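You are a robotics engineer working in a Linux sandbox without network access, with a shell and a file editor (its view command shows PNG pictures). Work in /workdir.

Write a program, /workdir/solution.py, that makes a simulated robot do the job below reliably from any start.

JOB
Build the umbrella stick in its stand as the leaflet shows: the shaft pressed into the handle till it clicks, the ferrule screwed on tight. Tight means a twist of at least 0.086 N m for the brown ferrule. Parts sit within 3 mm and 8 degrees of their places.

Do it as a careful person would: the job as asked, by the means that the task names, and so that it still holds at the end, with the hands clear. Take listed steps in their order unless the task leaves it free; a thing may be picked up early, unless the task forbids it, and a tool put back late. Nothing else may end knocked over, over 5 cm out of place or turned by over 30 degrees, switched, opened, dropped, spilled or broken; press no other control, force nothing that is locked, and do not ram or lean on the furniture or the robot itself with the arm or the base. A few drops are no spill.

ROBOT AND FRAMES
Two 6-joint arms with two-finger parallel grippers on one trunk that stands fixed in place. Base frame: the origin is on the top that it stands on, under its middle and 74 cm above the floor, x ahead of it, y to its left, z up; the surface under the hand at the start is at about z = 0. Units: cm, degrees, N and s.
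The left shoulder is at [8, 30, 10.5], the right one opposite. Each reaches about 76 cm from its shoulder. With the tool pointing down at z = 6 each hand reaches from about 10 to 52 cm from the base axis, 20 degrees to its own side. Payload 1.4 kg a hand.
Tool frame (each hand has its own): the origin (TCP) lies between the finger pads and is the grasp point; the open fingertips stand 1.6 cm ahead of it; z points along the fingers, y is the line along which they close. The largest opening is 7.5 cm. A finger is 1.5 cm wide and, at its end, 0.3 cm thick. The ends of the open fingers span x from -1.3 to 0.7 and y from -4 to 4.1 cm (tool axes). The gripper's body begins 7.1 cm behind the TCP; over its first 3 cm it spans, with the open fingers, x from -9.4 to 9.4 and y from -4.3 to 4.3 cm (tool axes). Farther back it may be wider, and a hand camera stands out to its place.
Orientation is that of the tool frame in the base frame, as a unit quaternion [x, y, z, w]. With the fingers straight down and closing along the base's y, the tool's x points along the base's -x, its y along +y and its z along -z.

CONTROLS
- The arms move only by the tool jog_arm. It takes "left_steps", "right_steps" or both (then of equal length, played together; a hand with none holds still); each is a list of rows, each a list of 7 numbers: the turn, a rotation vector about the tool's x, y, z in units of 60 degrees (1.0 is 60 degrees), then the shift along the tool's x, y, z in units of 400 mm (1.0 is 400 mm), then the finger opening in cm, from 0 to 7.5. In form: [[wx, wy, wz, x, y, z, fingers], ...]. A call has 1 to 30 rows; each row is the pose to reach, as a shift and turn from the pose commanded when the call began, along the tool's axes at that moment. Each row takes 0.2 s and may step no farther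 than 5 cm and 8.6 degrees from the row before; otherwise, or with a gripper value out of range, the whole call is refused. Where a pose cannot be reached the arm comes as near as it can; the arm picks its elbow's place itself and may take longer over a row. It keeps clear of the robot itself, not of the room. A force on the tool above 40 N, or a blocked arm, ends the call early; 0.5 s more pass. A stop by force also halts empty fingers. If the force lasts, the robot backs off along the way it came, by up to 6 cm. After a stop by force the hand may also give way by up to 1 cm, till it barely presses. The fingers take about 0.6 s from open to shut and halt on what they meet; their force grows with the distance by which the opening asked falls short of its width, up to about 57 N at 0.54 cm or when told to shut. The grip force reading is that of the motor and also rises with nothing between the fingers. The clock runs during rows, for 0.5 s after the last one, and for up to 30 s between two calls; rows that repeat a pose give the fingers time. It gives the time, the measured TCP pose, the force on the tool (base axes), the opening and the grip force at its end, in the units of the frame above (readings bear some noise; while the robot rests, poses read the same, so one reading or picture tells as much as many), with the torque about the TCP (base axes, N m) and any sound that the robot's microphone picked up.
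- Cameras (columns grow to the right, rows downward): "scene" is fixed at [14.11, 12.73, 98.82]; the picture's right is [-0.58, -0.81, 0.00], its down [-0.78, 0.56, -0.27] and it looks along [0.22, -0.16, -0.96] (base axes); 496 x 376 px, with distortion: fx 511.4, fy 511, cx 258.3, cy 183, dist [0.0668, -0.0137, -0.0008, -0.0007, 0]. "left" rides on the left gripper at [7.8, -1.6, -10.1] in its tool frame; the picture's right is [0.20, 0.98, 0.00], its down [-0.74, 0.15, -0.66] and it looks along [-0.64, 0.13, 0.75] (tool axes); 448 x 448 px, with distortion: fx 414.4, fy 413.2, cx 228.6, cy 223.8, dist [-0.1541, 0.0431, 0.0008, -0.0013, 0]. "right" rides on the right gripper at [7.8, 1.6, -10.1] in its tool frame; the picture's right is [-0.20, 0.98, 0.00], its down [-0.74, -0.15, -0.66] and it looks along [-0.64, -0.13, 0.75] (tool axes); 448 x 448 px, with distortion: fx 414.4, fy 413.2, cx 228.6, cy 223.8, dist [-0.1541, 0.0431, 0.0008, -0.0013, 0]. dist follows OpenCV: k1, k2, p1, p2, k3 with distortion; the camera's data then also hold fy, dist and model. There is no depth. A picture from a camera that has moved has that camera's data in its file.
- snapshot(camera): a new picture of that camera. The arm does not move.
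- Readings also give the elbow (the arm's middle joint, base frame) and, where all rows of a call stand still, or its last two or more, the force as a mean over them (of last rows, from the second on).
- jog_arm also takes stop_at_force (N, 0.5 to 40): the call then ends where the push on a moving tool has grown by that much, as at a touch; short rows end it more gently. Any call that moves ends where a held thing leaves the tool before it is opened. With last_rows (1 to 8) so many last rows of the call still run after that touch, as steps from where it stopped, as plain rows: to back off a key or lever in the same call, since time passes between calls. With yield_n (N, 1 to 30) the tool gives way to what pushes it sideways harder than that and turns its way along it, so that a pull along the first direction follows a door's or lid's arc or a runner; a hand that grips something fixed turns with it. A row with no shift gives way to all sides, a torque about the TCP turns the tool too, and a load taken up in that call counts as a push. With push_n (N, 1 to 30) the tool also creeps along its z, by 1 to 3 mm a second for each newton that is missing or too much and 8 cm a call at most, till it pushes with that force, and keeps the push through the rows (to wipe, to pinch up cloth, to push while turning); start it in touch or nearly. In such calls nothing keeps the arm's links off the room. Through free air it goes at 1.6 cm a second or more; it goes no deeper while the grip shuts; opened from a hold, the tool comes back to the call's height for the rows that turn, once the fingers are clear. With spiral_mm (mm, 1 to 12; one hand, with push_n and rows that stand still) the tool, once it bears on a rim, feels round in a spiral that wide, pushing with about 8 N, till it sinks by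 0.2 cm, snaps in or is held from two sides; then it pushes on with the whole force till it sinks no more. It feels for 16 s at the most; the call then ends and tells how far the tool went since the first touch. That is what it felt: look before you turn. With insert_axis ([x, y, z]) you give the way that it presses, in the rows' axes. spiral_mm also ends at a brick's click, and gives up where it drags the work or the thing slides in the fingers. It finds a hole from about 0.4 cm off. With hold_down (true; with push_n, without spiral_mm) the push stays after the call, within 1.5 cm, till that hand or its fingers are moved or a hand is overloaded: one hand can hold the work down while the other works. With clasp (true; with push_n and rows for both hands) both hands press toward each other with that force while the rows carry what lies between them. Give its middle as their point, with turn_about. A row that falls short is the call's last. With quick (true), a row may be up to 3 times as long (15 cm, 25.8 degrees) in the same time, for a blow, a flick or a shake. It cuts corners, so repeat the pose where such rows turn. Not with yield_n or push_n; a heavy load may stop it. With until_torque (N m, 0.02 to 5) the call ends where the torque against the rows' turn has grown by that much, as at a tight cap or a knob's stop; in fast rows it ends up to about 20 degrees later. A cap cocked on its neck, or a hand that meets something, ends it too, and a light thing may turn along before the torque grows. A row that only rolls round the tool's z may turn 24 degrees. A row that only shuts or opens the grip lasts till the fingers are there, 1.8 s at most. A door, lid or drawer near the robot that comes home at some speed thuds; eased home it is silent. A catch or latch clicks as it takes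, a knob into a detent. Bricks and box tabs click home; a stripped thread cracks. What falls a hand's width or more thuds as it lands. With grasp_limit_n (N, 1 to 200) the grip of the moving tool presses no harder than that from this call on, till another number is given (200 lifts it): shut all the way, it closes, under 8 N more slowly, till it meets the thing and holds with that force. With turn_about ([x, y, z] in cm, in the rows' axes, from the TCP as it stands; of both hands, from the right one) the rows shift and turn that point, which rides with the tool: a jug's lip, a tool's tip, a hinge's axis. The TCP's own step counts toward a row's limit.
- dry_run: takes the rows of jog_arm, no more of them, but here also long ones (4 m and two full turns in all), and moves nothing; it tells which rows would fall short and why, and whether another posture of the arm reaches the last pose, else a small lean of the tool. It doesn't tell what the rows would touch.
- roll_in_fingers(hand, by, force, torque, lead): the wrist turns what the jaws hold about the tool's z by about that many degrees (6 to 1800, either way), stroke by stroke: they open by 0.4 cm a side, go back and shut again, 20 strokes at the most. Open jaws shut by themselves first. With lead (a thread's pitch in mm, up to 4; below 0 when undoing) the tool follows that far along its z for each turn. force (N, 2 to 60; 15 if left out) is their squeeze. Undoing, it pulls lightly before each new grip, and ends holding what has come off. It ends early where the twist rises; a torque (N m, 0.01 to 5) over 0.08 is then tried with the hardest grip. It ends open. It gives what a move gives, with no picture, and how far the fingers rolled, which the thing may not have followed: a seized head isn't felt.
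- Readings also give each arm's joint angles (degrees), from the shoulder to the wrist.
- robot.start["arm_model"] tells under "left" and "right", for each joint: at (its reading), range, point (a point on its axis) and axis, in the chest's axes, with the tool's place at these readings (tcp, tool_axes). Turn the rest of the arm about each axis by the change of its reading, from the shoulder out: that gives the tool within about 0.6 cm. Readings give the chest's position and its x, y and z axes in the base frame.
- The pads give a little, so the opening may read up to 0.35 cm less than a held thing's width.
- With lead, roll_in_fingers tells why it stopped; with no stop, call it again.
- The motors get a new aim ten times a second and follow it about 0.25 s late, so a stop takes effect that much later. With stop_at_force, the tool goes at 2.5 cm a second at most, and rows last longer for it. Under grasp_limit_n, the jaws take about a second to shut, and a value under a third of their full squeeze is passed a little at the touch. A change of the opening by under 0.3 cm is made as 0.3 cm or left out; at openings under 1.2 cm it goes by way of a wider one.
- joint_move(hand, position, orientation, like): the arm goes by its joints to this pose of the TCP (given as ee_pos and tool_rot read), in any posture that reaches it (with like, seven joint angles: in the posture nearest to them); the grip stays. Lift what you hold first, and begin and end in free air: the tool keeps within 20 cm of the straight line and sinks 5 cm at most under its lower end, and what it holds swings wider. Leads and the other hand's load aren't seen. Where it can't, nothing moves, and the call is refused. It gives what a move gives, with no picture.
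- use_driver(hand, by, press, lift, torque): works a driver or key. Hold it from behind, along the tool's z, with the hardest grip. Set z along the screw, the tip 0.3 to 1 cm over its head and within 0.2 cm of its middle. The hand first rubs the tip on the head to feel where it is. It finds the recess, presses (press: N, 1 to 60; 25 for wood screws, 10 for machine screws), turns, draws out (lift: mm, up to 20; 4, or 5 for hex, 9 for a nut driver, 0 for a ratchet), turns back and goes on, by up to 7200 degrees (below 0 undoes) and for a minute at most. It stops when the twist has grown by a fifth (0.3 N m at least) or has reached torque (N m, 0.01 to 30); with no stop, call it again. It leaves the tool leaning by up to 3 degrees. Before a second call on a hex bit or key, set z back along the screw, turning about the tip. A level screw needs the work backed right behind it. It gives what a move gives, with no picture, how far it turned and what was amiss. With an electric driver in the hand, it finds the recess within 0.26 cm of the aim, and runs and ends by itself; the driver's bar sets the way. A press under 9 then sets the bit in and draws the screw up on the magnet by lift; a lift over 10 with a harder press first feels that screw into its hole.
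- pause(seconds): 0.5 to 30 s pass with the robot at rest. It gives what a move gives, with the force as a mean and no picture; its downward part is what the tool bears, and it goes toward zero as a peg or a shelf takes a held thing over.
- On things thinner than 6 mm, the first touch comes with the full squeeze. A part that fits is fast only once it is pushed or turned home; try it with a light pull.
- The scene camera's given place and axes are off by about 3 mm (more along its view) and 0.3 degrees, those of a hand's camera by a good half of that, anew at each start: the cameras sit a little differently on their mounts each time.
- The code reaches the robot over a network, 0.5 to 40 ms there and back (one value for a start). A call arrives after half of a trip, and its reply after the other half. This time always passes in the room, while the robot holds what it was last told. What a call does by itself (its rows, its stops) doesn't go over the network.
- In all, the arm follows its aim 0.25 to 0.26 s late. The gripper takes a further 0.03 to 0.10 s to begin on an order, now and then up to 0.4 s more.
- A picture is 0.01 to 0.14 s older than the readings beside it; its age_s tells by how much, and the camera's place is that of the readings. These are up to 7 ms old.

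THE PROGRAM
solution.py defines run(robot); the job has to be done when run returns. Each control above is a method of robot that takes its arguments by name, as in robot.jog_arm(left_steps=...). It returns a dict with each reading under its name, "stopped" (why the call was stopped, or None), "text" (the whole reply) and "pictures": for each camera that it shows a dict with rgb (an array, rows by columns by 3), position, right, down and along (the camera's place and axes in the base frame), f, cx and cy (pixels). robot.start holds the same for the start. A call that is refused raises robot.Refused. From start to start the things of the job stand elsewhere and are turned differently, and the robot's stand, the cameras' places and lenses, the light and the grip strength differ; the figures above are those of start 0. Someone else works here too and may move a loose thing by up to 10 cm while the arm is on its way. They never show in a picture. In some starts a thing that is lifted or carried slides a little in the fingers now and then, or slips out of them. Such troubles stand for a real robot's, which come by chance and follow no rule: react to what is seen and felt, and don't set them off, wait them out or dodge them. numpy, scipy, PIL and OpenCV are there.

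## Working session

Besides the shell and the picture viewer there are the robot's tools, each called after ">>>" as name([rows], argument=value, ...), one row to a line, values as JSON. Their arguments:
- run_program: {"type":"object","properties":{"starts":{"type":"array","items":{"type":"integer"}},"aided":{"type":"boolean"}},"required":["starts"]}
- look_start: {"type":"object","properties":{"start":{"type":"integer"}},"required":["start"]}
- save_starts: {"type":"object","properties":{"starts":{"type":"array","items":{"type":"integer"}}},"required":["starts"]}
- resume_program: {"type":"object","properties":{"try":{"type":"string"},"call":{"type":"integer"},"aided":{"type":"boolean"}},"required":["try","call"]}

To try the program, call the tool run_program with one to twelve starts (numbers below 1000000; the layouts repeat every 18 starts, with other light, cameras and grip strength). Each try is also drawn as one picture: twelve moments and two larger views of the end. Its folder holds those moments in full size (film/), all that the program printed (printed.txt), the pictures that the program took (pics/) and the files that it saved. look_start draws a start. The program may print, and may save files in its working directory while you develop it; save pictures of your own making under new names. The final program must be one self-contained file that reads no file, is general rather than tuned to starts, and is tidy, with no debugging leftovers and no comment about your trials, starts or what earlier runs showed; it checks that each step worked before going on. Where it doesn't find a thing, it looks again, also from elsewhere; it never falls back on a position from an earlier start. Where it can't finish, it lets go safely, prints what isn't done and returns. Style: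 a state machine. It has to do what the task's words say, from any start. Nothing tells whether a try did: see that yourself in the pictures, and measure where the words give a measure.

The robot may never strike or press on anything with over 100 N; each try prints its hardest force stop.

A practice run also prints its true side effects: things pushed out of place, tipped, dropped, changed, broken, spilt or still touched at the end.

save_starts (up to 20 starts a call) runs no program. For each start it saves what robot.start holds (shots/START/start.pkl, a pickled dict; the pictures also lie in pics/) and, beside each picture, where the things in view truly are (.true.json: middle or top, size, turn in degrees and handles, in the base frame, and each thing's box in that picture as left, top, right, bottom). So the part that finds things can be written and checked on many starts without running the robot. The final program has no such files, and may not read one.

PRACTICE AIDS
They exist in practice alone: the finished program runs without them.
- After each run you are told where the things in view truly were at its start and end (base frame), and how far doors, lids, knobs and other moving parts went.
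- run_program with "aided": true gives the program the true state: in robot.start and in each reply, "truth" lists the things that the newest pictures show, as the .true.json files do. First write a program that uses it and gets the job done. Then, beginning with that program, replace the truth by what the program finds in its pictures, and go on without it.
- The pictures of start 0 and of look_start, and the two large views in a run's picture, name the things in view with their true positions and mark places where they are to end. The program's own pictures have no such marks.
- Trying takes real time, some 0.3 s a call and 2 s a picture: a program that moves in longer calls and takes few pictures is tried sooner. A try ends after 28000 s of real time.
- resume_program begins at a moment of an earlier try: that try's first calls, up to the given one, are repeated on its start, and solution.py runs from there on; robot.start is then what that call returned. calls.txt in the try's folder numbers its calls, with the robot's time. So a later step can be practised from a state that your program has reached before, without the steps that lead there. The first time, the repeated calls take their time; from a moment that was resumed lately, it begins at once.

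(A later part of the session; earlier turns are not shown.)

```bash
cd /workdir; cat src/c_motion.py src/d_calib.py
```

```text
# ------------------------------------------------------------------------------ arms in motion

OPEN = 7.5
TRAVEL_FLOOR = 6.0
FRICTION = np.array([0.35, 1.0, 0.85, 1.0, 0.65, 0.7])        # degrees that a moving joint trails its aim
STIFFNESS = np.array([1.4, 1.4, 1.4, 0.16, 0.16, 0.16])       # N m per degree between aim and joint
BREAKAWAY = np.array([0.55, 1.45, 1.2, 1.3, 0.9, 1.05])       # smallest pulse that moves a resting joint

FINGER_BALLS = np.array([(x, radius, z, radius) for z, radius, xs in (
    (1.38, 0.22, (-0.35, 0.1, 0.5)), (0.7, 0.27, (-0.9, -0.25, 0.45)), (0.0, 0.33, (-1.5, -0.6, 0.4)),
    (-1.0, 0.5, (-2.3, -1.0, 0.25)), (-2.2, 0.7, (-3.2, -1.6, 0.0)), (-3.6, 0.95, (-4.4, -2.3, -0.2)),
    (-5.8, 1.3, (-8.3, -6.3, -4.3, -2.3, -0.5))) for x in xs])
BODY_BALLS = np.array(
    [(x, y, -8.0, 1.25) for x in (-8.6, -6.5, -4.4, -2.3, -0.3) for y in (-3.2, -1.1, 1.1, 3.2)]
    + [(-4.4, 0, z, 3.2) for z in (-11, -14, -17, -20)] + [(-8.3, 0, -9.8, 1.7), (-8.4, 0, -16.6, 3.4)])
CAMERA_BALLS = np.array([(x, 0.2 * x, -12 + 0.08 * x, 0.8) for x in (0, 1.7, 3.4, 5.1, 6.8)]
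                        + [(8.7, 1.8, -11.1, 1.6)])


class Arm:
    """What is known of one arm: its readings, its aim, its friction and what it holds."""

    def __init__(self, hand, start):
        self.hand = hand
        self.chain, self.nominal = Chain(hand, start), Chain(hand, start)
        self.slack = np.zeros(6)
        self.lag = np.array([-FRICTION, FRICTION])
        self.pulse = np.array([BREAKAWAY, BREAKAWAY])
        self.grip = OPEN
        self.load = None
        self.q = None
        self.read(start)
        self.aim = self.q.copy()
        self.mount = inverse(self.nominal.frames(self.q)[0]) @ View(start["pictures"][hand]).pose

    def read(self, reply):
        """Takes the motor angles from a reply, sharpened by the finer readings of the tool's pose."""
        q = np.delete(np.array(reply[self.hand + "_joint angles"], float), 2)
        tool = self.nominal.frames(q)[0]
        rotation = Rotation.from_quat(reply[self.hand + "_tool_rot"]).as_matrix()
        miss = np.r_[reply[self.hand + "_ee_pos"] - tool[:3, 3], turn_of(rotation @ tool[:3, :3].T), np.zeros(6)]
        weight = 1 / np.repeat([0.008, 0.06, 0.035, 0.035], 3)
        system = np.vstack([self.nominal.twists(q, tool[:3, 3]), np.eye(6)])
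        q += np.linalg.lstsq(system * weight[:, None], miss * weight, rcond=None)[0]
        if self.q is not None:
            self.slack = np.clip(self.slack - (q - self.q), -PLAY, PLAY)
        self.q = q
        self.opening = reply[self.hand + "_grip_width"]
        self.force = np.array(reply[self.hand + "_force"], float)

    @property
    def links(self):
        return self.chain.links(self.q) + self.slack

    @property
    def tool(self):
        return self.chain.frames(self.links)[0]

    @property
    def rest(self):
        """The aim, relative to the joints, at which friction holds them best."""
        return self.lag.mean(0)

    def rows(self, aims, grips):
        start = inverse(self.chain.frames(self.aim)[0])
        steps = [start @ tool for tool in self.chain.frames(np.array(aims))[0]]
        return [[*map(float, turn_of(s[:3, :3]) / 60), *map(float, s[:3, 3] / 40), float(grip)]
                for s, grip in zip(steps, grips)]

    def balls(self, motors, opening=None, load=True):
        """Centres (n, m, 3) and radii (m) of balls that cover the arm; the finger balls come first."""
        motors = np.atleast_2d(motors)
        tools, p, _ = self.chain.frames(motors + self.chain.links(motors[0]) - motors[0])
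        finger = FINGER_BALLS + [0, (self.opening if opening is None else opening) / 2, 0, 0]
        local = [finger, finger * [1, -1, 1, 1], BODY_BALLS, CAMERA_BALLS * [1, self.chain.side, 1, 1]]
        if load and self.load is not None:
            covering = self.load.shape.balls
            local.append(np.c_[carry(self.load.place, covering[:, :3]), covering[:, 3]])
        local = np.vstack(local)
        centres = local[:, :3] @ tools[:, :3, :3].transpose(0, 2, 1) + tools[:, None, :3, 3]
        links = [p[:, j] + share * (p[:, j + 1] - p[:, j]) for j in (1, 2) for share in (0.25, 0.5, 0.75, 1.0)]
        return np.concatenate([centres, np.stack(links, 1)], 1), np.r_[local[:, 3], 4.5, 4.5, 4.5, 6, 4.5, 4.5, 4.5, 4.5]


def prism(place, half=(0.0, 0.0), radius=0.0, top=0.0):
    """An upright obstacle: a rectangle with rounded corners that reaches up to a height."""
    return [place[0, 3], place[1, 3], *unit(place[:2, 0] + 1e-9), *half, radius, top]


def prism_distance(points, prisms):
    """Distances (..., k) of points from upright obstacles; below zero inside."""
    x, y, c, s, half_x, half_y, radius, top = np.asarray(prisms, float).T
    dx, dy = points[..., :1] - x, points[..., 1:2] - y
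    u, v = abs(c * dx + s * dy) - half_x, abs(c * dy - s * dx) - half_y
    side = np.hypot(np.maximum(u, 0), np.maximum(v, 0)) + np.minimum(np.maximum(u, v), 0) - radius
    over = points[..., 2:] - top
    return np.hypot(np.maximum(side, 0), np.maximum(over, 0)) + np.minimum(np.maximum(side, over), 0)


class Rig:
    """Both arms, moved through a room whose obstacles are known."""

    def __init__(self, robot):
        self.robot = robot
        self.left, self.right = self.arms = [Arm(hand, robot.start) for hand in ("left", "right")]
        self.obstacles = {"robot": [prism(pose(), radius=6, top=8), prism(pose(), radius=3, top=100)]
                          + [prism(pose(arm.chain.base), radius=5.0, top=15) for arm in self.arms]
                          + [prism(pose(arm.chain.base), (3.8, 10), top=0.6) for arm in self.arms]}
        self.wall, self.scene_error = None, np.eye(4)
        self.heard, self.tints = "", {}
        self.random = np.random.default_rng(0)

    def other(self, arm):
        return self.right if arm is self.left else self.left

    # -- talking to the robot

    def take(self, reply):
        for arm in self.arms:
            arm.read(reply)
        self.heard += " ".join(line for line in reply["text"].splitlines() if "sound" in line or "heard" in line)
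        self.note(reply)  #DBG
        return reply

    def send(self, arm, aims, grips=None, **options):
        """Plays a list of motor aims, one row each."""
        grips = [arm.grip] * len(aims) if grips is None else grips
        rows = []
        for before, aim, grip in zip([arm.aim, *aims], aims, grips):
            a, b = arm.chain.frames([before, aim])[0]
            pieces = int(max(norm(b[:3, 3] - a[:3, 3]) / 4.7, norm(turn_of(b[:3, :3] @ a[:3, :3].T)) / 8.2)) + 1
            rows += [(between, grip) for between in np.linspace(before, aim, pieces + 1)[1:]]
        aims, grips = zip(*rows)
        for first in range(0, len(aims), 30):
            part = slice(first, first + 30)
            try:
                reply = self.robot.jog_arm(**{arm.hand + "_steps": arm.rows(aims[part], grips[part])}, **options)
            except self.robot.Refused as refusal:
                raise Trouble(f"a move was refused: {refusal}")
            self.take(reply)
            arm.aim, arm.grip = np.array(aims[part][-1]), grips[part][-1]
            AIMS[self.calls] = arm.hand, arm.aim.copy(), options  #DBG
            if reply["stopped"] or "out of reach" in reply["text"]:
                self.regain(arm)
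                raise Trouble(f"a move ended early: {reply['stopped'] or 'out of reach'}")

    def regain(self, arm):
        """After a move that ended early, makes the aim known again by setting it to where the arm is."""
        arm.aim = arm.q.copy()
        tool = arm.nominal.frames(arm.aim)[0]
        try:
            self.take(self.robot.joint_move(hand=arm.hand, position=tool[:3, 3].tolist(),
                                            orientation=Rotation.from_matrix(tool[:3, :3]).as_quat().tolist()))
        except self.robot.Refused:
            pass

    def snapshot(self, arm=None):
        camera = arm.hand if arm else "scene"
        reply = self.robot.snapshot(camera=camera)
        self.truth = reply.get("truth")  #DBG
        picture = reply["pictures"][camera]
        view = View(picture)
        view.arm, view.tint = arm, self.tints.get(camera, view.tint)
        view.tools = {a.hand: a.tool for a in self.arms}
        view.openings = {a.hand: a.opening for a in self.arms}
        if arm:
            view.motors, view.slack = arm.q.copy(), arm.slack.copy()
            view.pose = arm.tool @ arm.mount
        else:
            view.pose = self.scene_error @ view.pose
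        self.keep(view, picture)  #DBG
        return view

    # -- moving against friction

    def follow(self, arm, path, speed=2.0, learn=True, **options):
        """Runs along a path of motor angles at `speed` cm a row, with the aim ahead by each joint's friction."""
        path = np.vstack([arm.q, path])
        dense = np.vstack([np.linspace(a, b, int(abs(b - a).max()) + 2) for a, b in zip(path, path[1:])])
        changes = np.diff(arm.chain.frames(dense)[0], axis=0)
        steps = np.max([norm(changes[:, :3, 3], axis=1), 0.55 * deg(norm(changes[:, :3, :3], axis=(1, 2))) / np.sqrt(2),
                        0.5 * norm(np.diff(dense, axis=0), axis=1)], 0)
        length = np.r_[0, np.cumsum(steps)]
        count = int(length[-1] / speed) + 3
        pace = np.minimum(np.minimum(np.arange(count), np.arange(count)[::-1] * 0.7) + 0.6, 2.0)
        while length[-1] * pace.max() / pace.sum() > speed * 1.1:
            pace = np.insert(pace, pace.argmax(), pace.max())
        marks = np.r_[0, np.cumsum(pace)] / pace.sum() * length[-1]
        points = np.array([np.interp(marks, length, joint) for joint in dense.T]).T
        drift, aims, furthest = np.zeros(6), [], points[0]
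        for point in points[1:]:
            drift = np.where(abs(point - furthest) > 0.12, np.sign(point - furthest), drift)
            furthest = np.where((point - furthest) * drift > 0, point, furthest)
            aims.append(point + np.select([drift < 0, drift > 0], arm.lag, arm.rest))
        self.send(arm, aims + aims[-1:], **options)
        if learn:
            for j in np.flatnonzero(abs(points[-1] - points[max(-6, -len(points))]) > 1.0):
                way = int(drift[j] > 0)
                trailing = np.clip((arm.aim[j] - arm.q[j]) * drift[j], -0.3, 2.0) * drift[j]
                arm.lag[way, j] += 0.25 * (trailing - arm.lag[way, j])

    def straight(self, arm, goal, start=None):
        """Motor angles along the straight line to a tool pose, or None if some lie out of reach."""
        start = arm.chain.tool(arm.q) if start is None else start
        count = int(max(norm(goal[:3, 3] - start[:3, 3]), norm(turn_of(goal[:3, :3] @ start[:3, :3].T)) / 5)) + 1
        path = [arm.chain.motors(blend(start, goal, (k + 1) / count), 0.3) for k in range(count)]
        return None if any(q is None for q in path) else np.array(path)

    def slide(self, arm, goal, speed=0.8, **options):
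        path = self.straight(arm, goal)
        if path is None:
            raise Trouble("a straight move is out of reach")
        self.follow(arm, path, speed, **options)

    def nudge(self, arm, change):
        """Moves resting joints by fractions of a degree: a short pulse of the aim breaks them loose."""
        way, joints = (change > 0).astype(int), np.arange(6)
        size, before, slack = np.minimum(abs(change), 0.6), arm.q, arm.slack
        kick = np.sign(change) * (arm.pulse[way, joints] + 1.3 * size)
        landing = before + arm.rest + change
        self.send(arm, [np.where(size > 0, landing + kick - np.sign(change) * size, landing), landing])
        gone = (arm.q - before) * np.sign(change)
        arm.slack = np.where(abs(arm.q - before) > 0.15, -0.3 * PLAY * np.sign(arm.q - before), slack)
        NUDGES.append((arm.hand, before, change, kick, arm.rest, arm.q - before))  #DBG
        adjust = np.select([gone < 0.35 * abs(change), gone > 1.5 * abs(change) + 0.05], [0.14, -0.2], 0.0)
        arm.pulse[way, joints] = np.clip(arm.pulse[way, joints] + adjust * (size > 0), 0.4 * BREAKAWAY, 1.8 * BREAKAWAY)

    def settle(self, arm, goal, point=(0, 0, 0), within=(0.1, 0.1, 1.5, 2.0), course=UP, tries=12):
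        """Nudges the tool until a point of it lies as at the goal pose. Returns the miss in tolerances.

        `within` allows a miss beside a course, in height, in tilt and in heading.
        """
        gauge = np.diag(1 / np.repeat(within, (2, 1, 2, 1)))
        gauge[:2, 2] = -course[:2] / course[2] / within[0]
        ease = np.array([0.12, 0.2, 0.25, 0.5, 0.6, 0.7])
        for attempt in range(tries + 1):
            tool = arm.tool
            miss = gauge @ np.r_[carry(goal, point) - carry(tool, point), turn_of(goal[:3, :3] @ tool[:3, :3].T)]
            worst = max(norm(miss[:2]), abs(miss[2]), norm(miss[3:5]), abs(miss[5]))
            if worst <= 1 or attempt == tries:
                self.log("settle", attempt, worst.round(1)) if worst > 1 or attempt > 7 else None  #DBG
                return worst
            system = gauge @ arm.chain.twists(arm.links, carry(tool, point))
            change = np.zeros(6)
            for count in range(1, 7):
                options = []
                for joints in map(list, itertools.combinations(range(6), count)):
                    a = system[:, joints]
                    step = np.linalg.solve(a.T @ a + np.diag(0.01 / ease[joints] ** 2), a.T @ miss)
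                    options.append((norm(miss - a @ step) + 0.1 * norm(step / ease[joints]), joints, step))
                cost, joints, step = min(options, key=lambda option: option[0])
                if norm(miss - system[:, joints] @ step) < 0.7 or count == 6:
                    change[joints] = step
                    break
            if abs(change).max() > 1.2:
                self.follow(arm, [arm.q + change], 0.5)
            else:
                self.nudge(arm, change)

    def set_grip(self, arm, opening, **options):
        self.send(arm, [arm.q + arm.rest] * 3, [opening] * 3, **options)

    # -- keeping clear

    def gaps(self, arm, motors, skip=(), opening=None, load=True, partner=None):
        """For each set of motor angles: the arm's smallest gap to anything else, and its height over the table."""
        centres, radii = arm.balls(motors, opening, load)
        prisms = [p for name, group in self.obstacles.items() if name not in skip for p in group]
        reach = prism_distance(centres, prisms)
        reach[:, -8:, 2:4] = np.inf
        gaps = reach.min(-1)
        if self.wall is not None:
            frame, half_width = self.wall
            local = carry(inverse(frame), centres)
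            gaps = np.minimum(gaps, np.maximum(local[..., 2], abs(local[..., 0]) - half_width))
        other = self.other(arm)
        theirs, their_radii = other.balls(other.q if partner is None else partner)
        squares = (centres ** 2).sum(-1)[..., None] + (theirs[0] ** 2).sum(-1) - 2 * centres @ theirs[0].T
        between = np.sqrt(np.maximum(squares, 0)) - radii[:, None] - their_radii
        wrist = arm.chain.frames(np.atleast_2d(motors))[1]
        unfolded = norm(wrist[:, 4] - wrist[:, 1], axis=1) - 17.5
        return (np.min([(gaps - radii).min(1), between.min((1, 2)) - 0.7, unfolded], 0),
                (centres[..., 2] - radii).min(1))

    def clearance(self, arm, motors, floor=0.0, **options):
        gaps, heights = self.gaps(arm, motors, **options)
        return min(gaps.min(), heights.min() - floor)

    def route(self, arm, goal, margin=2.0):
        """A path of motor angles to the goal that keeps clear of everything, or None."""
        ends = np.array(self.gaps(arm, [arm.q, goal]))[..., None]

        def free(a, b):
            line = np.linspace(a, b, int(abs(b - a).max() / 1.5) + 2)
            away = np.array([abs(line - end).max(1) for end in (arm.q, goal)])
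            need = np.minimum([[margin], [TRAVEL_FLOOR + margin]], (ends - 0.3 + [[[0.08]], [[0.15]]] * away).min(1))
            return np.all(np.array(self.gaps(arm, line)) >= need)

        if free(arm.q, goal):
            return [goal]
        low, high = arm.chain.low + 3, arm.chain.high - 3
        trees = [[[arm.q]], [[goal]]]
        for attempt in range(400):
            mine, theirs = trees[attempt % 2], trees[1 - attempt % 2]
            branch = mine[0 if attempt < 40 else self.random.integers(len(mine))]
            share = self.random.uniform(0, 0.6)
            point = branch[-1] + share * (theirs[0][0] - branch[-1])
            point += self.random.normal(size=6) * [10, 14, 14, 14, 4, 4] * self.random.uniform(0.4, 1.4) + [0, -10, 3, -3, 0, 0]
            point = np.clip(point, low, high)
            if not free(branch[-1], point):
                continue
            mine.append(branch + [point])
            for end in sorted(theirs, key=lambda b: abs(b[-1] - point).max())[:3]:
                if free(point, end[-1]):
                    path = mine[-1] + end[::-1] if attempt % 2 == 0 else end + mine[-1][::-1]
                    for _ in range(3):
                        for k in range(1, len(path) - 1):
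                            nearer = 0.65 * path[k] + 0.175 * (path[k - 1] + path[k + 1])
                            if free(path[k - 1], nearer) and free(nearer, path[k + 1]):
                                path[k] = nearer
                    return path[1:]
        return None

    def travel(self, arm, goal):
        """Goes through free air to a set of motor angles; if the robot refuses one way, takes a wider one."""
        for margin in (2.0, 3.5, 5.0):
            path = None if goal is None else self.route(arm, goal, margin) or self.route(arm, goal, 1.0)
            if path is None:
                break
            try:
                return self.follow(arm, path, 3.2) if abs(goal - arm.q).max() > 1 else None
            except Trouble as trouble:
                self.log("TRAVEL", trouble, np.array(path))  #DBG
                if "reach" not in str(trouble):
                    raise
        raise Trouble("there is no free way for the arm")


# --------------------------------------------------------------------------- self-calibration

# Where the tool goes (x, y toward its own side, z) and how it is turned (azimuth inward, lean, bank, roll).
CALIBRATION_POSES = [(30, 20, 27, 35, 40, 0, 0), (40, 16, 26, 10, 45, 22, -10), (42, 4, 27, 5, 48, -15, 15),
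                     (33, -3, 26, 10, 38, 10, 0), (36, 7, 15, 20, 20, -18, -12), (40, 12, 13, 40, 35, 15, 12),
                     (27, 3, 15, 5, 15, 0, 0), (26, 10, 22, 0, 30, -20, 0), (38, 0, 17, 35, 45, 0, -15)]


def calibration_tour(rig, arm):
    side, views = arm.chain.side, []
    for x, y, z, azimuth, lean, bank, roll in CALIBRATION_POSES:
        rotation = spin(2, side * azimuth) @ spin(0, side * bank) @ spin(1, 180 - lean) @ spin(2, side * roll)
        for lift in (0, 4, 8, 12):
            goal = arm.chain.motors(pose([x, -side * y, z + lift], rotation @ spin(1, -1.5 * lift)))
            if goal is not None and rig.clearance(arm, goal, TRAVEL_FLOOR) > 2:
                rig.travel(arm, goal)
                views.append(rig.snapshot(arm))
                break
    return views


def match_views(views):
    """Pairs of rays that show the same spot, for each pair of views."""
    sift, found = cv2.SIFT_create(900, contrastThreshold=0.02, enable_precise_upscale=True), []
    for view in views:
        mask = np.full((view.height, view.width), 255, np.uint8)
        for quad in view.project(carry(view.tools[view.arm.hand], finger_quads(OPEN, 0.5)[:40])):
            cv2.fillConvexPoly(mask, quad.astype(np.int32), 0)
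        mask[-view.height // 6:] = 0
        spots, marks = sift.detectAndCompute(cv2.cvtColor(view.rgb, cv2.COLOR_RGB2GRAY), mask)
        found.append((view.rays([spot.pt for spot in spots]), marks) if len(spots) > 20 else None)
    pairs = []
    for i, j in itertools.combinations(range(len(views)), 2):
        if found[i] is None or found[j] is None or norm(views[i].eye - views[j].eye) < 3:
            continue
        best = np.array([(a.queryIdx, a.trainIdx) for a, b in cv2.BFMatcher().knnMatch(found[i][1], found[j][1], k=2)
                         if a.distance < 0.7 * b.distance
                         and norm(found[i][0][a.queryIdx] - found[j][0][a.trainIdx]) > 0.01])
        if len(best) >= 15:
            a, b = found[i][0][best[:, 0]], found[j][0][best[:, 1]]
            good = cv2.findEssentialMat(a[:, :2] / a[:, 2:], b[:, :2] / b[:, 2:], np.eye(3), cv2.RANSAC, 0.999, 0.0025)[1]
            if good is not None and good.sum() >= 12:
                pairs.append((i, j, a[good[:, 0] > 0], b[good[:, 0] > 0]))
    return pairs


def adjust_arms(arms, views, pairs):
    """Finds the joint offsets and camera mounts with which all matched rays meet. Returns the spots."""
    doubt = np.r_[np.tile(np.repeat([4.0, 0.17], 6), 2), np.tile(0.5 * PLAY + 0.01, len(views))]
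    x, mounts = np.zeros(len(doubt)), [arm.mount for arm in arms]
    for step in range(16):
        for k, arm in enumerate(arms):
            own = x[12 * k:]
            arm.chain.offset, arm.mount = own[:6].copy(), moved(mounts[k], own[6:9], turn(own[9:12]))
        effects = np.zeros((len(views), 6, len(x)))
        for i, view in enumerate(views):
            k, jitter, chain = 12 * arms.index(view.arm), slice(24 + 6 * i, 30 + 6 * i), view.arm.chain
            links = chain.links(view.motors) + view.slack + x[jitter]
            tool = chain.frames(links)[0]
            view.pose, view.tools[view.arm.hand] = tool @ view.arm.mount, tool
            effects[i, :, k:k + 6] = effects[i, :, jitter] = chain.twists(links, view.eye)
            effects[i, :3, k + 6:k + 9] = effects[i, 3:, k + 9:k + 12] = tool[:3, :3]
        normal, slope, spots = np.diag(doubt ** -2.0), x / doubt ** 2, []
        for i, j, a, b in pairs:
            a, b, base = a @ views[i].pose[:3, :3].T, b @ views[j].pose[:3, :3].T, views[j].eye - views[i].eye
            across, turn_a, turn_b = np.cross(a, b), np.cross(a, np.cross(b, base)), np.cross(b, np.cross(base, a))
            scale = views[i].focal[0] / np.sqrt((turn_a ** 2 + turn_b ** 2).sum(1))
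            miss = across @ base * scale
            weight = 1 / (1 + (miss / max(0.5, 40 * 0.6 ** step)) ** 2)
            rows = np.c_[-across, rad(turn_a), across, rad(turn_b)] * scale[:, None]
            effect = np.vstack([effects[i], effects[j]])
            normal += effect.T @ (rows.T @ (rows * weight[:, None])) @ effect
            slope += effect.T @ (rows.T @ (miss * weight))
            depth = (np.cross(base, b) * across).sum(1) / (across ** 2).sum(1)
            spots.append((views[i].eye + a * depth[:, None])[(abs(miss) < 0.5) & (norm(across, axis=1) > 0.15)])
        x -= np.linalg.solve(normal, slope)
    return np.vstack(spots)


def level_arms(arms, views, fixtures):
    """Tilts and lifts both arms' footing so that their cameras see the stand and the boards lie on the table."""
    seen, shift = [], np.zeros(3)
    for fixture in fixtures:
        expected, fixture.place = fixture.place[:3, 3], moved(fixture.place, shift)
        locate(views, fixture, (3.5, 3.5, 1.5) if not seen else (2, 2, 1.5))
        good = locate(views, fixture, (0.6, 0.6, 0.6))[1]
        shift = shift if seen else fixture.place[:3, 3] - expected
        if len(good) >= 2:
            fit(good, {fixture: [0.5, 0.5, 0.5, 1.5, 1.5, 3]}, spreads=(5, 4, 3, 2, 1.4, 1))
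            seen.append(carry(fixture.place, oblong(*fixture.shape.points[:, :2].max(0), 0)))
    if not seen:
        raise Trouble("the hand cameras saw neither the stand nor a board")
    middle = np.vstack(seen).mean(0)
    normal = np.linalg.svd(np.vstack(seen) - middle)[2][2]
    change = moved(np.eye(4), -UP * middle[2], swing(normal * np.sign(normal[2]), UP), middle)
    for arm in arms:
        arm.chain.base, arm.chain.footing = carry(change, arm.chain.base), change[:3, :3] @ arm.chain.footing
    for view in views:
        view.pose, view.tools = change @ view.pose, {hand: change @ tool for hand, tool in view.tools.items()}
    for fixture in fixtures:
        place = change @ fixture.place
        fixture.place = pose(place[:3, 3] * [1, 1, 0], spin(2, heading(place[:3, 0])))
    return change


def find_leaflet(spots, random):
    """The frame of the leaflet's face (z toward the robot, x level) and half its width, or None."""
    spots = spots[(spots[:, 2] > 3) & (spots[:, 0] > 42) & (spots[:, 0] < 80)]
    if len(spots) < 100:
        return None
    trios = spots[random.integers(len(spots), size=(150, 3))]
    normals = unit(np.cross(trios[:, 1] - trios[:, 0], trios[:, 2] - trios[:, 0]))
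    near = (abs(spots @ normals.T - np.sum(trios[:, 0] * normals, 1)) < 0.4) & (norm(normals, axis=1) > 0.5)
    face = spots[near[:, near.sum(0).argmax()]]
    normal = np.linalg.svd(face - face.mean(0), full_matrices=False)[2][2]
    normal *= -np.sign(normal[0])
    level = unit(np.cross(UP, normal))
    low, high = np.percentile((face - face.mean(0)) @ level, [0.3, 99.7])
    return pose(face.mean(0) + level * (low + high) / 2, np.c_[level, np.cross(normal, level), normal]), (high - low) / 2 + 5
```

```bash
cd /workdir; cat src/e_fit.py src/f_find.py
```

```text
# ------------------------------------------------------------------- fitting shapes to pictures

class Thing:
    """Something with a known shape; its place is in the base frame, or in the tool frame of its holder."""

    def __init__(self, name, place=None, holder=None):
        self.name, self.shape = name, SHAPES[name]
        self.place, self.holder = place, holder

    def frame(self, view):
        return view.tools[self.holder.hand] if self.holder else np.eye(4)

    def seen_at(self, view):
        return self.frame(view) @ self.place


@functools.lru_cache(6)
def gradients(view):
    """A picture's slopes to the right and downward, and how large they are from grain alone."""
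    smooth = cv2.GaussianBlur((view.rgb / np.float32(128)) ** 1.4, (0, 0), 0.7)
    gain = 2.5 / (cv2.GaussianBlur(smooth.mean(2), (0, 0), 6)[..., None] + 0.04) ** 0.6
    dx, dy = cv2.Scharr(smooth, -1, 1, 0) * gain, cv2.Scharr(smooth, -1, 0, 1) * gain
    return dx, dy, max(float(np.percentile(norm(dx[::2, ::2], axis=2), 45)), 0.6)


def in_sight(view, points, screens=()):
    """Which points lie in the picture and behind no hand and no other thing."""
    quads = [carry(view.tools[hand], finger_quads(round(opening, 1))) for hand, opening in view.openings.items()]
    quads += [carry(thing.seen_at(view), thing.shape.quads) for thing in screens]
    return view.inside(view.project(points)) & ~blocked(view.eye, points, np.concatenate(quads))


def contour(view, thing, screens=(), spacing=2.5):
    """The edges that a thing should show: points, pixels, outward normals, and which are rims."""
    place = thing.seen_at(view)
    eye = carry(inverse(place), view.eye)
    points, tangents, outward, rim = thing.shape.outline(eye, spacing * norm(eye - thing.shape.middle) / view.focal[0])
    points, tangents, outward = carry(place, points), tangents @ place[:3, :3].T, outward @ place[:3, :3].T
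    pixels = view.project(points)
    normals = unit(view.project(points + 0.01 * tangents) - pixels)[:, ::-1] * [1, -1]
    normals *= np.where(np.sum(normals * (view.project(points + 0.01 * outward) - pixels), 1) < 0, -1, 1)[:, None]
    seen = in_sight(view, points, screens)
    return points[seen], pixels[seen], normals[seen], rim[seen]


def edge_peaks(view, pixels, normals, reach):
    """Offsets and strengths (n, k) of the edges that the picture has along each normal."""
    offsets = np.arange(-reach, reach + 0.1, 0.5)
    along = normals[:, None, None, ::-1] * [1, -1] * np.array([-1.3, 0, 1.3])[:, None]
    spots = pixels[:, None, None] + normals[:, None, None] * offsets[:, None, None] + along
    *slopes, grain = gradients(view)
    dx, dy = (sample(slope, spots).mean(2) for slope in slopes)
    across = norm(dx * normals[:, None, :1] + dy * normals[:, None, 1:], axis=2)
    lengthwise = norm(dy * normals[:, None, :1] - dx * normals[:, None, 1:], axis=2)
    before, here, after = across[:, :-2], across[:, 1:-1], across[:, 2:]
    finer = 0.25 * (after - before) / np.maximum(2 * here - before - after, 1e-6)
    clean = np.maximum(here - 0.8 * lengthwise[:, 1:-1] - grain, 0)
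    return offsets[1:-1] + np.clip(finer, -0.3, 0.3), (here > before) * (here >= after) * clean / (clean + 4 * grain)


def fit(views, doubts, screens=(), spreads=(3.0, 2.0, 1.4, 1.0, 0.8), keep=True):
    """Moves things and cameras until the things' edges lie on those in the pictures.

    `doubts` gives, for each thing and view, how far it may shift along and turn about each axis.
    Returns for each thing and view the share of its edges that were found, and their number.
    """
    things = [item for item in doubts if isinstance(item, Thing)]
    items = things + list(views)
    doubt = np.concatenate([np.broadcast_to(doubts.get(item, 1e-4), 6) for item in items])
    total, support = np.zeros(len(doubt)), {}
    before = [(view.pose, dict(view.tools)) for view in views]
    for spread in spreads:
        rows, offsets, strengths = [], [], []
        for (j, view), (i, thing) in itertools.product(enumerate(views, len(things)), enumerate(things)):
            others = [other for other in (*things, *screens) if other is not thing]
            points, pixels, normals, rim = contour(view, thing, others)
            support[thing, view] = 0.0, len(points)
            if len(points) < 6:
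                continue
            offset, strength = edge_peaks(view, pixels, normals, 2 * spread + 1.5)
            pull = np.stack([np.sum((view.project(points + 0.01 * e) - pixels) * normals, 1) / 0.01 for e in np.eye(3)], 1)
            row, axes = np.zeros((len(points), len(doubt))), thing.frame(view)[:3, :3]
            arms = points - carry(thing.seen_at(view), thing.shape.middle)
            row[:, 6 * i:6 * i + 6] = np.c_[pull @ axes, rad(np.cross(arms, pull)) @ axes]
            if thing.holder is None or thing.holder is not view.arm:
                row[:, 6 * j:6 * j + 6] = -np.c_[pull, rad(np.cross(points - view.eye, pull))]
            rows.append(row), offsets.append(offset), strengths.append(strength)
            support[thing, view] = np.mean(np.max(strength * (abs(offset) < 1.3), 1)[rim]) if rim.any() else 0.0, len(points)
        if not rows:
            break
        rows, offsets, strengths = map(np.concatenate, (rows, offsets, strengths))
        step = np.zeros(len(doubt))
        for _ in range(5):
            weights = strengths ** 2 * np.exp(-0.5 * ((offsets - (rows @ step)[:, None]) / spread) ** 2)
            sums = weights.sum(1) + 1e-9
            weighted = rows * (sums / (sums + 0.15))[:, None]
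            step = np.linalg.solve(weighted.T @ rows + np.diag(doubt ** -2.0),
                                   weighted.T @ ((weights * offsets).sum(1) / sums) - total / doubt ** 2)
        total += step
        for item, change in zip(items, step.reshape(-1, 6)):
            if isinstance(item, Thing):
                item.place = moved(item.place, change[:3], turn(change[3:]), carry(item.place, item.shape.middle))
            else:
                item.correct(change)
    if not keep:
        for view, old in zip(views, before):
            view.pose, view.tools = old
    return support


# -------------------------------------------------------------------------------- finding things

# A shade is (log red/green, log green/blue, log brightness); a colour is a list of ranges of shades.
TABLE = np.array([0.29, 0.33, 4.62])
GREY = [((-0.08, -0.06, 4.3), (0.15, 0.19, 6.0))]
BLACK = [((-0.1, -0.1, 2.0), (0.18, 0.19, 4.5)), ((0.1, 0.05, 2.0), (0.35, 0.34, 3.7))]
PINE = [((0.1, 0.36, 4.5), (0.25, 0.62, 6.0))]
COLOURS = {"stand": [((-0.08, -0.06, 4.5), (0.12, 0.14, 6.0))], "board": PINE, "holder": PINE,
           "handle": [((-0.8, -0.8, 3.0), (-0.15, -0.18, 5.4))], "shaft": [((-0.1, -0.1, 2.0), (0.4, 0.6, 6.0))],
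           "cup": [((0.12, 0.75, 3.3), (0.42, 2.5, 5.4))], "spring": GREY, "runner": BLACK, "sleeve": GREY, "notch": BLACK,
           "washer": [((-0.8, 0.15, 3.2), (-0.12, 0.7, 5.2))], "rosette": [((0.7, -0.1, 3.3), (1.6, 0.4, 5.3))],
           "table": [((0.22, 0.2, 3.6), (0.42, 0.44, 4.85))], "cap": GREY, "ferrule": [((0.45, 0.38, 3.0), (0.75, 0.85, 4.7))]}
SURE = 0.6
VIEW_DOUBT = np.repeat([0.06, 0.1], 3)
WORK_AREA = np.array([[4.0, -38.0], [60.0, 42.0]])


@functools.lru_cache(6)
def shades(view):
    logs = np.log(cv2.GaussianBlur(view.rgb.astype(np.float32), (0, 0), 1.0 if view.arm else 0.4) + 8)
    return np.dstack([logs[..., 0] - logs[..., 1], logs[..., 1] - logs[..., 2], logs.mean(2)])


def table_tint(views):
    """A camera's colour cast, from the wood of the table."""
    grid = np.mgrid[8:48, -22:25, 0:1].reshape(3, -1).T
    wood = np.vstack([sample(shades(view), view.project(grid[in_sight(view, grid)])) for view in views])
    wood = wood[wood[:, 0] > np.percentile(wood[:, 0], 40)]
    return np.clip(np.median(wood, 0) - TABLE, [-0.12, -0.12, -0.3], [0.12, 0.12, 0.3])


@functools.lru_cache(8)
def layers(view, name):
    """A picture's shades, and as a fourth layer how well each pixel has a thing's colour, from 0 to 1."""
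    image = shades(view) - view.tint.astype(np.float32)
    beyond = [np.sum((np.maximum(np.maximum(low - image, image - high), 0) / np.float32([0.06, 0.07, 0.25])) ** 2, 2)
              for low, high in np.float32(COLOURS[name])]
    return np.dstack([image, 1 / (1 + np.min(beyond, 0)) ** 2])


def score_chart(view, thing, span, step, screens):
    """How well a thing's outline and colour fit a picture at each shift, or None if too little is in sight."""
    place = thing.seen_at(view)
    eye = carry(inverse(place), view.eye)
    size = thing.shape.radius * view.focal[0] / norm(eye - thing.shape.middle)
    points, pixels, normals, rim = contour(view, thing, screens, np.clip(size / 7, 1.0, 8.0))
    skin = carry(place, thing.shape.skin(eye, 30))
    skin = view.project(skin[in_sight(view, skin, screens)])
    if rim.sum() < 8 or len(skin) < 4:
        return None
    gap = 2.2 if view.arm else 1.3
    beside = carry(inverse(place) @ view.pose, 300 * view.rays(pixels + gap * normals))
    outer = np.flatnonzero(rim & ~blocked(eye, beside, thing.shape.quads))
    outer = outer[::len(outer) // 120 + 1]
    if len(outer) < 8:
        return None
    image, line = layers(view, thing.name), np.arange(-span, span + 1) * step
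    shifts = np.stack(np.meshgrid(line, line), -1)[:, :, None]
    inner, out = (sample(image, shifts + (pixels + way * gap * normals)[outer]) for way in (-1, 1))
    contrast = np.sum(((inner - out)[..., :3] / np.float32((0.1, 0.12, 0.3))) ** 2, -1)
    edges = contrast / (contrast + 1) * (0.25 + 0.75 * inner[..., 3])
    if thing.name != "shaft":
        edges *= 1 - 0.4 * out[..., 3]
    filling = np.sqrt(sample(image, shifts + skin)[..., 3].mean(-1))
    sides = np.maximum(normals[outer] @ circle(1, 0, 6)[:, :2].T - 0.3, 0)
    all_round = np.exp(np.log((edges @ sides + 0.4) / (sides.sum(0) + 1)).mean(-1))
    return (np.sqrt(edges.mean(-1) * all_round) * filling * (1 - np.exp(-len(outer) / 8))).astype(np.float32)


def locate(views, thing, reach, screens=()):
    """Shifts a thing, by up to `reach` along each axis, to where the pictures show it best.

    Returns its score there, from 0 to 1, and the views that had it in sight.
    """
    counts = [0 if r == 0 else int(np.clip(r / 0.06, 3, 14 if min(reach) else 24)) for r in reach]
    grid = np.stack(np.meshgrid(*[np.linspace(-1, 1, 2 * n + 1) for n in counts]), -1).reshape(-1, 3)
    scores, used = np.zeros(len(grid)), []
    for view in views:
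        middle = carry(thing.seen_at(view), thing.shape.middle)
        if (middle - view.eye) @ view.pose[:3, 2] < 5:
            continue
        shifts = view.project(middle + grid * reach @ thing.frame(view)[:3, :3].T) - view.project(middle)
        step = np.clip(abs(shifts).max() / 14, 0.6, 2.2)
        span = int(abs(shifts).max() / step) + 1
        chart = score_chart(view, thing, span, step, screens)
        if chart is not None:
            scores += sample(chart, shifts / step + span)
            used.append(view)
    if not used:
        return 0.0, used
    best = np.argmax(scores * (1 - 0.06 * np.sum((grid * np.sign(reach)) ** 2, 1)))
    thing.place = moved(thing.place, grid[best] * reach)
    return scores[best] / len(used), used


def postures(name, upright=False):
    """Turns in which a thing may be met, each with how likely it is."""
    yaws = {"stand": range(0, 180, 10), "board": range(0, 180, 8),
            "handle": range(0, 90, 22)}.get(name, [0])
    turns = [(spin(2, yaw), 1.0) for yaw in yaws]
    if not upright:
        tall = SHAPES[name].height > 1.5 * SHAPES[name].radius
        turns += [(spin(2, yaw) @ spin(1, 90 if tall else 45), 0.9) for yaw in range(0, 360, 20 if tall else 45)]
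    return turns


def resting(name, view, pixel, rotation, support):
    """A thing with its middle at a pixel and its lowest point on whatever supports it there."""
    shape, level = SHAPES[name], 0.6
    rise = -((shape.points - shape.middle) @ rotation[2]).min()
    for _ in range(2):
        level = support(name, view.on_level([pixel], level + rise)[0])
    return Thing(name, pose(view.on_level([pixel], level + rise)[0] - rotation @ shape.middle, rotation))


def shadowed(view, points, balls):
    """Which points a camera cannot see for some balls."""
    centres, radii = balls
    sights, lengths = unit(points - view.eye), norm(points - view.eye, axis=-1)
    along = sights @ (centres - view.eye).T
    return np.any((norm(centres - view.eye, axis=1) ** 2 - along ** 2 < radii ** 2) & (along < lengths[..., None]), -1)


def blobs(view, name, allowed, count):
    """Pixels in the middle of patches that have a thing's colour and size, the clearest first."""
    shape, ((x0, y0), (x1, y1)) = SHAPES[name], WORK_AREA
    grid = np.mgrid[x0:x1:0.2, y0:y1:0.2, 0:1].transpose(1, 2, 3, 0)[:, :, 0] + UP * (0.5 + shape.height / 2)
    pixels = view.project(grid)
    chart, size = sample(layers(view, name), pixels)[..., 3] * view.inside(pixels), 3 * shape.radius
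    core = cv2.GaussianBlur(chart, (0, 0), size)
    around = [np.roll(core, step, (0, 1)) for step in np.round(circle(3.2 * size, 0, 8)[:, :2]).astype(int)]
    strength = core - (np.sort(around, 0)[-2] if size < 8 else 0)
    peaks = np.argwhere((strength == cv2.dilate(strength, np.ones((int(size) * 4 + 1,) * 2))) & (strength > 0.01))
    peaks = peaks[allowed(grid[tuple(peaks.T)]) & view.inside(pixels[tuple(peaks.T)])] if len(peaks) else peaks
    return [pixels[i, j] for i, j in sorted(peaks, key=lambda peak: -strength[tuple(peak)])[:count]]


def hunt(view, name, allowed, support, upright=False, count=8):
    """The places in a picture that look most like a thing, best first, with their scores."""
    found, reach = [], 0.5 + 0.25 * SHAPES[name].radius
    for pixel in blobs(view, name, allowed, count):
        options = [(resting(name, view, pixel, rotation, support), weight) for rotation, weight in postures(name, upright)]
        options = [(weight * locate([view], thing, (reach, reach, 0))[0], thing) for thing, weight in options]
        found.append(max(options, key=lambda option: option[0]))
    return sorted(found, key=lambda option: -option[0])


def examine(views, name, point, support, screens=()):
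    """The pose in which a part that rests near a point best explains some pictures, and its score."""
    shape, options = SHAPES[name], []
    for rotation, weight in postures(name):
        if weight < 1 and max(option[0] for option in options) > SURE + 0.1:
            break
        rise = -((shape.points - shape.middle) @ rotation[2]).min()
        thing = Thing(name, pose([*point[:2], support(name, point) + rise + 0.1] - rotation @ shape.middle, rotation))
        options.append((weight * locate(views, thing, (1.4, 1.4, 0.35), screens)[0], weight, thing))
    results = []
    for _, weight, thing in sorted(options, key=lambda option: -option[0])[:4]:
        tilt = 4 if weight == 1 and shape.height > shape.radius * 1.5 else 12
        found = fit(views, {thing: [0.3, 0.3, 0.15, tilt, tilt, 12], **{view: VIEW_DOUBT for view in views}}, screens, keep=False)
        scores = [locate([view], Thing(name, thing.place), (0.08, 0.08, 0.08), screens) for view in views]
        score = np.mean([score for score, used in scores if used] or 0)
        results.append((np.sqrt(weight) * score * (0.3 + np.mean([share for share, _ in found.values()])), score, thing))
    return max(results, key=lambda result: result[0])[1:]
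```

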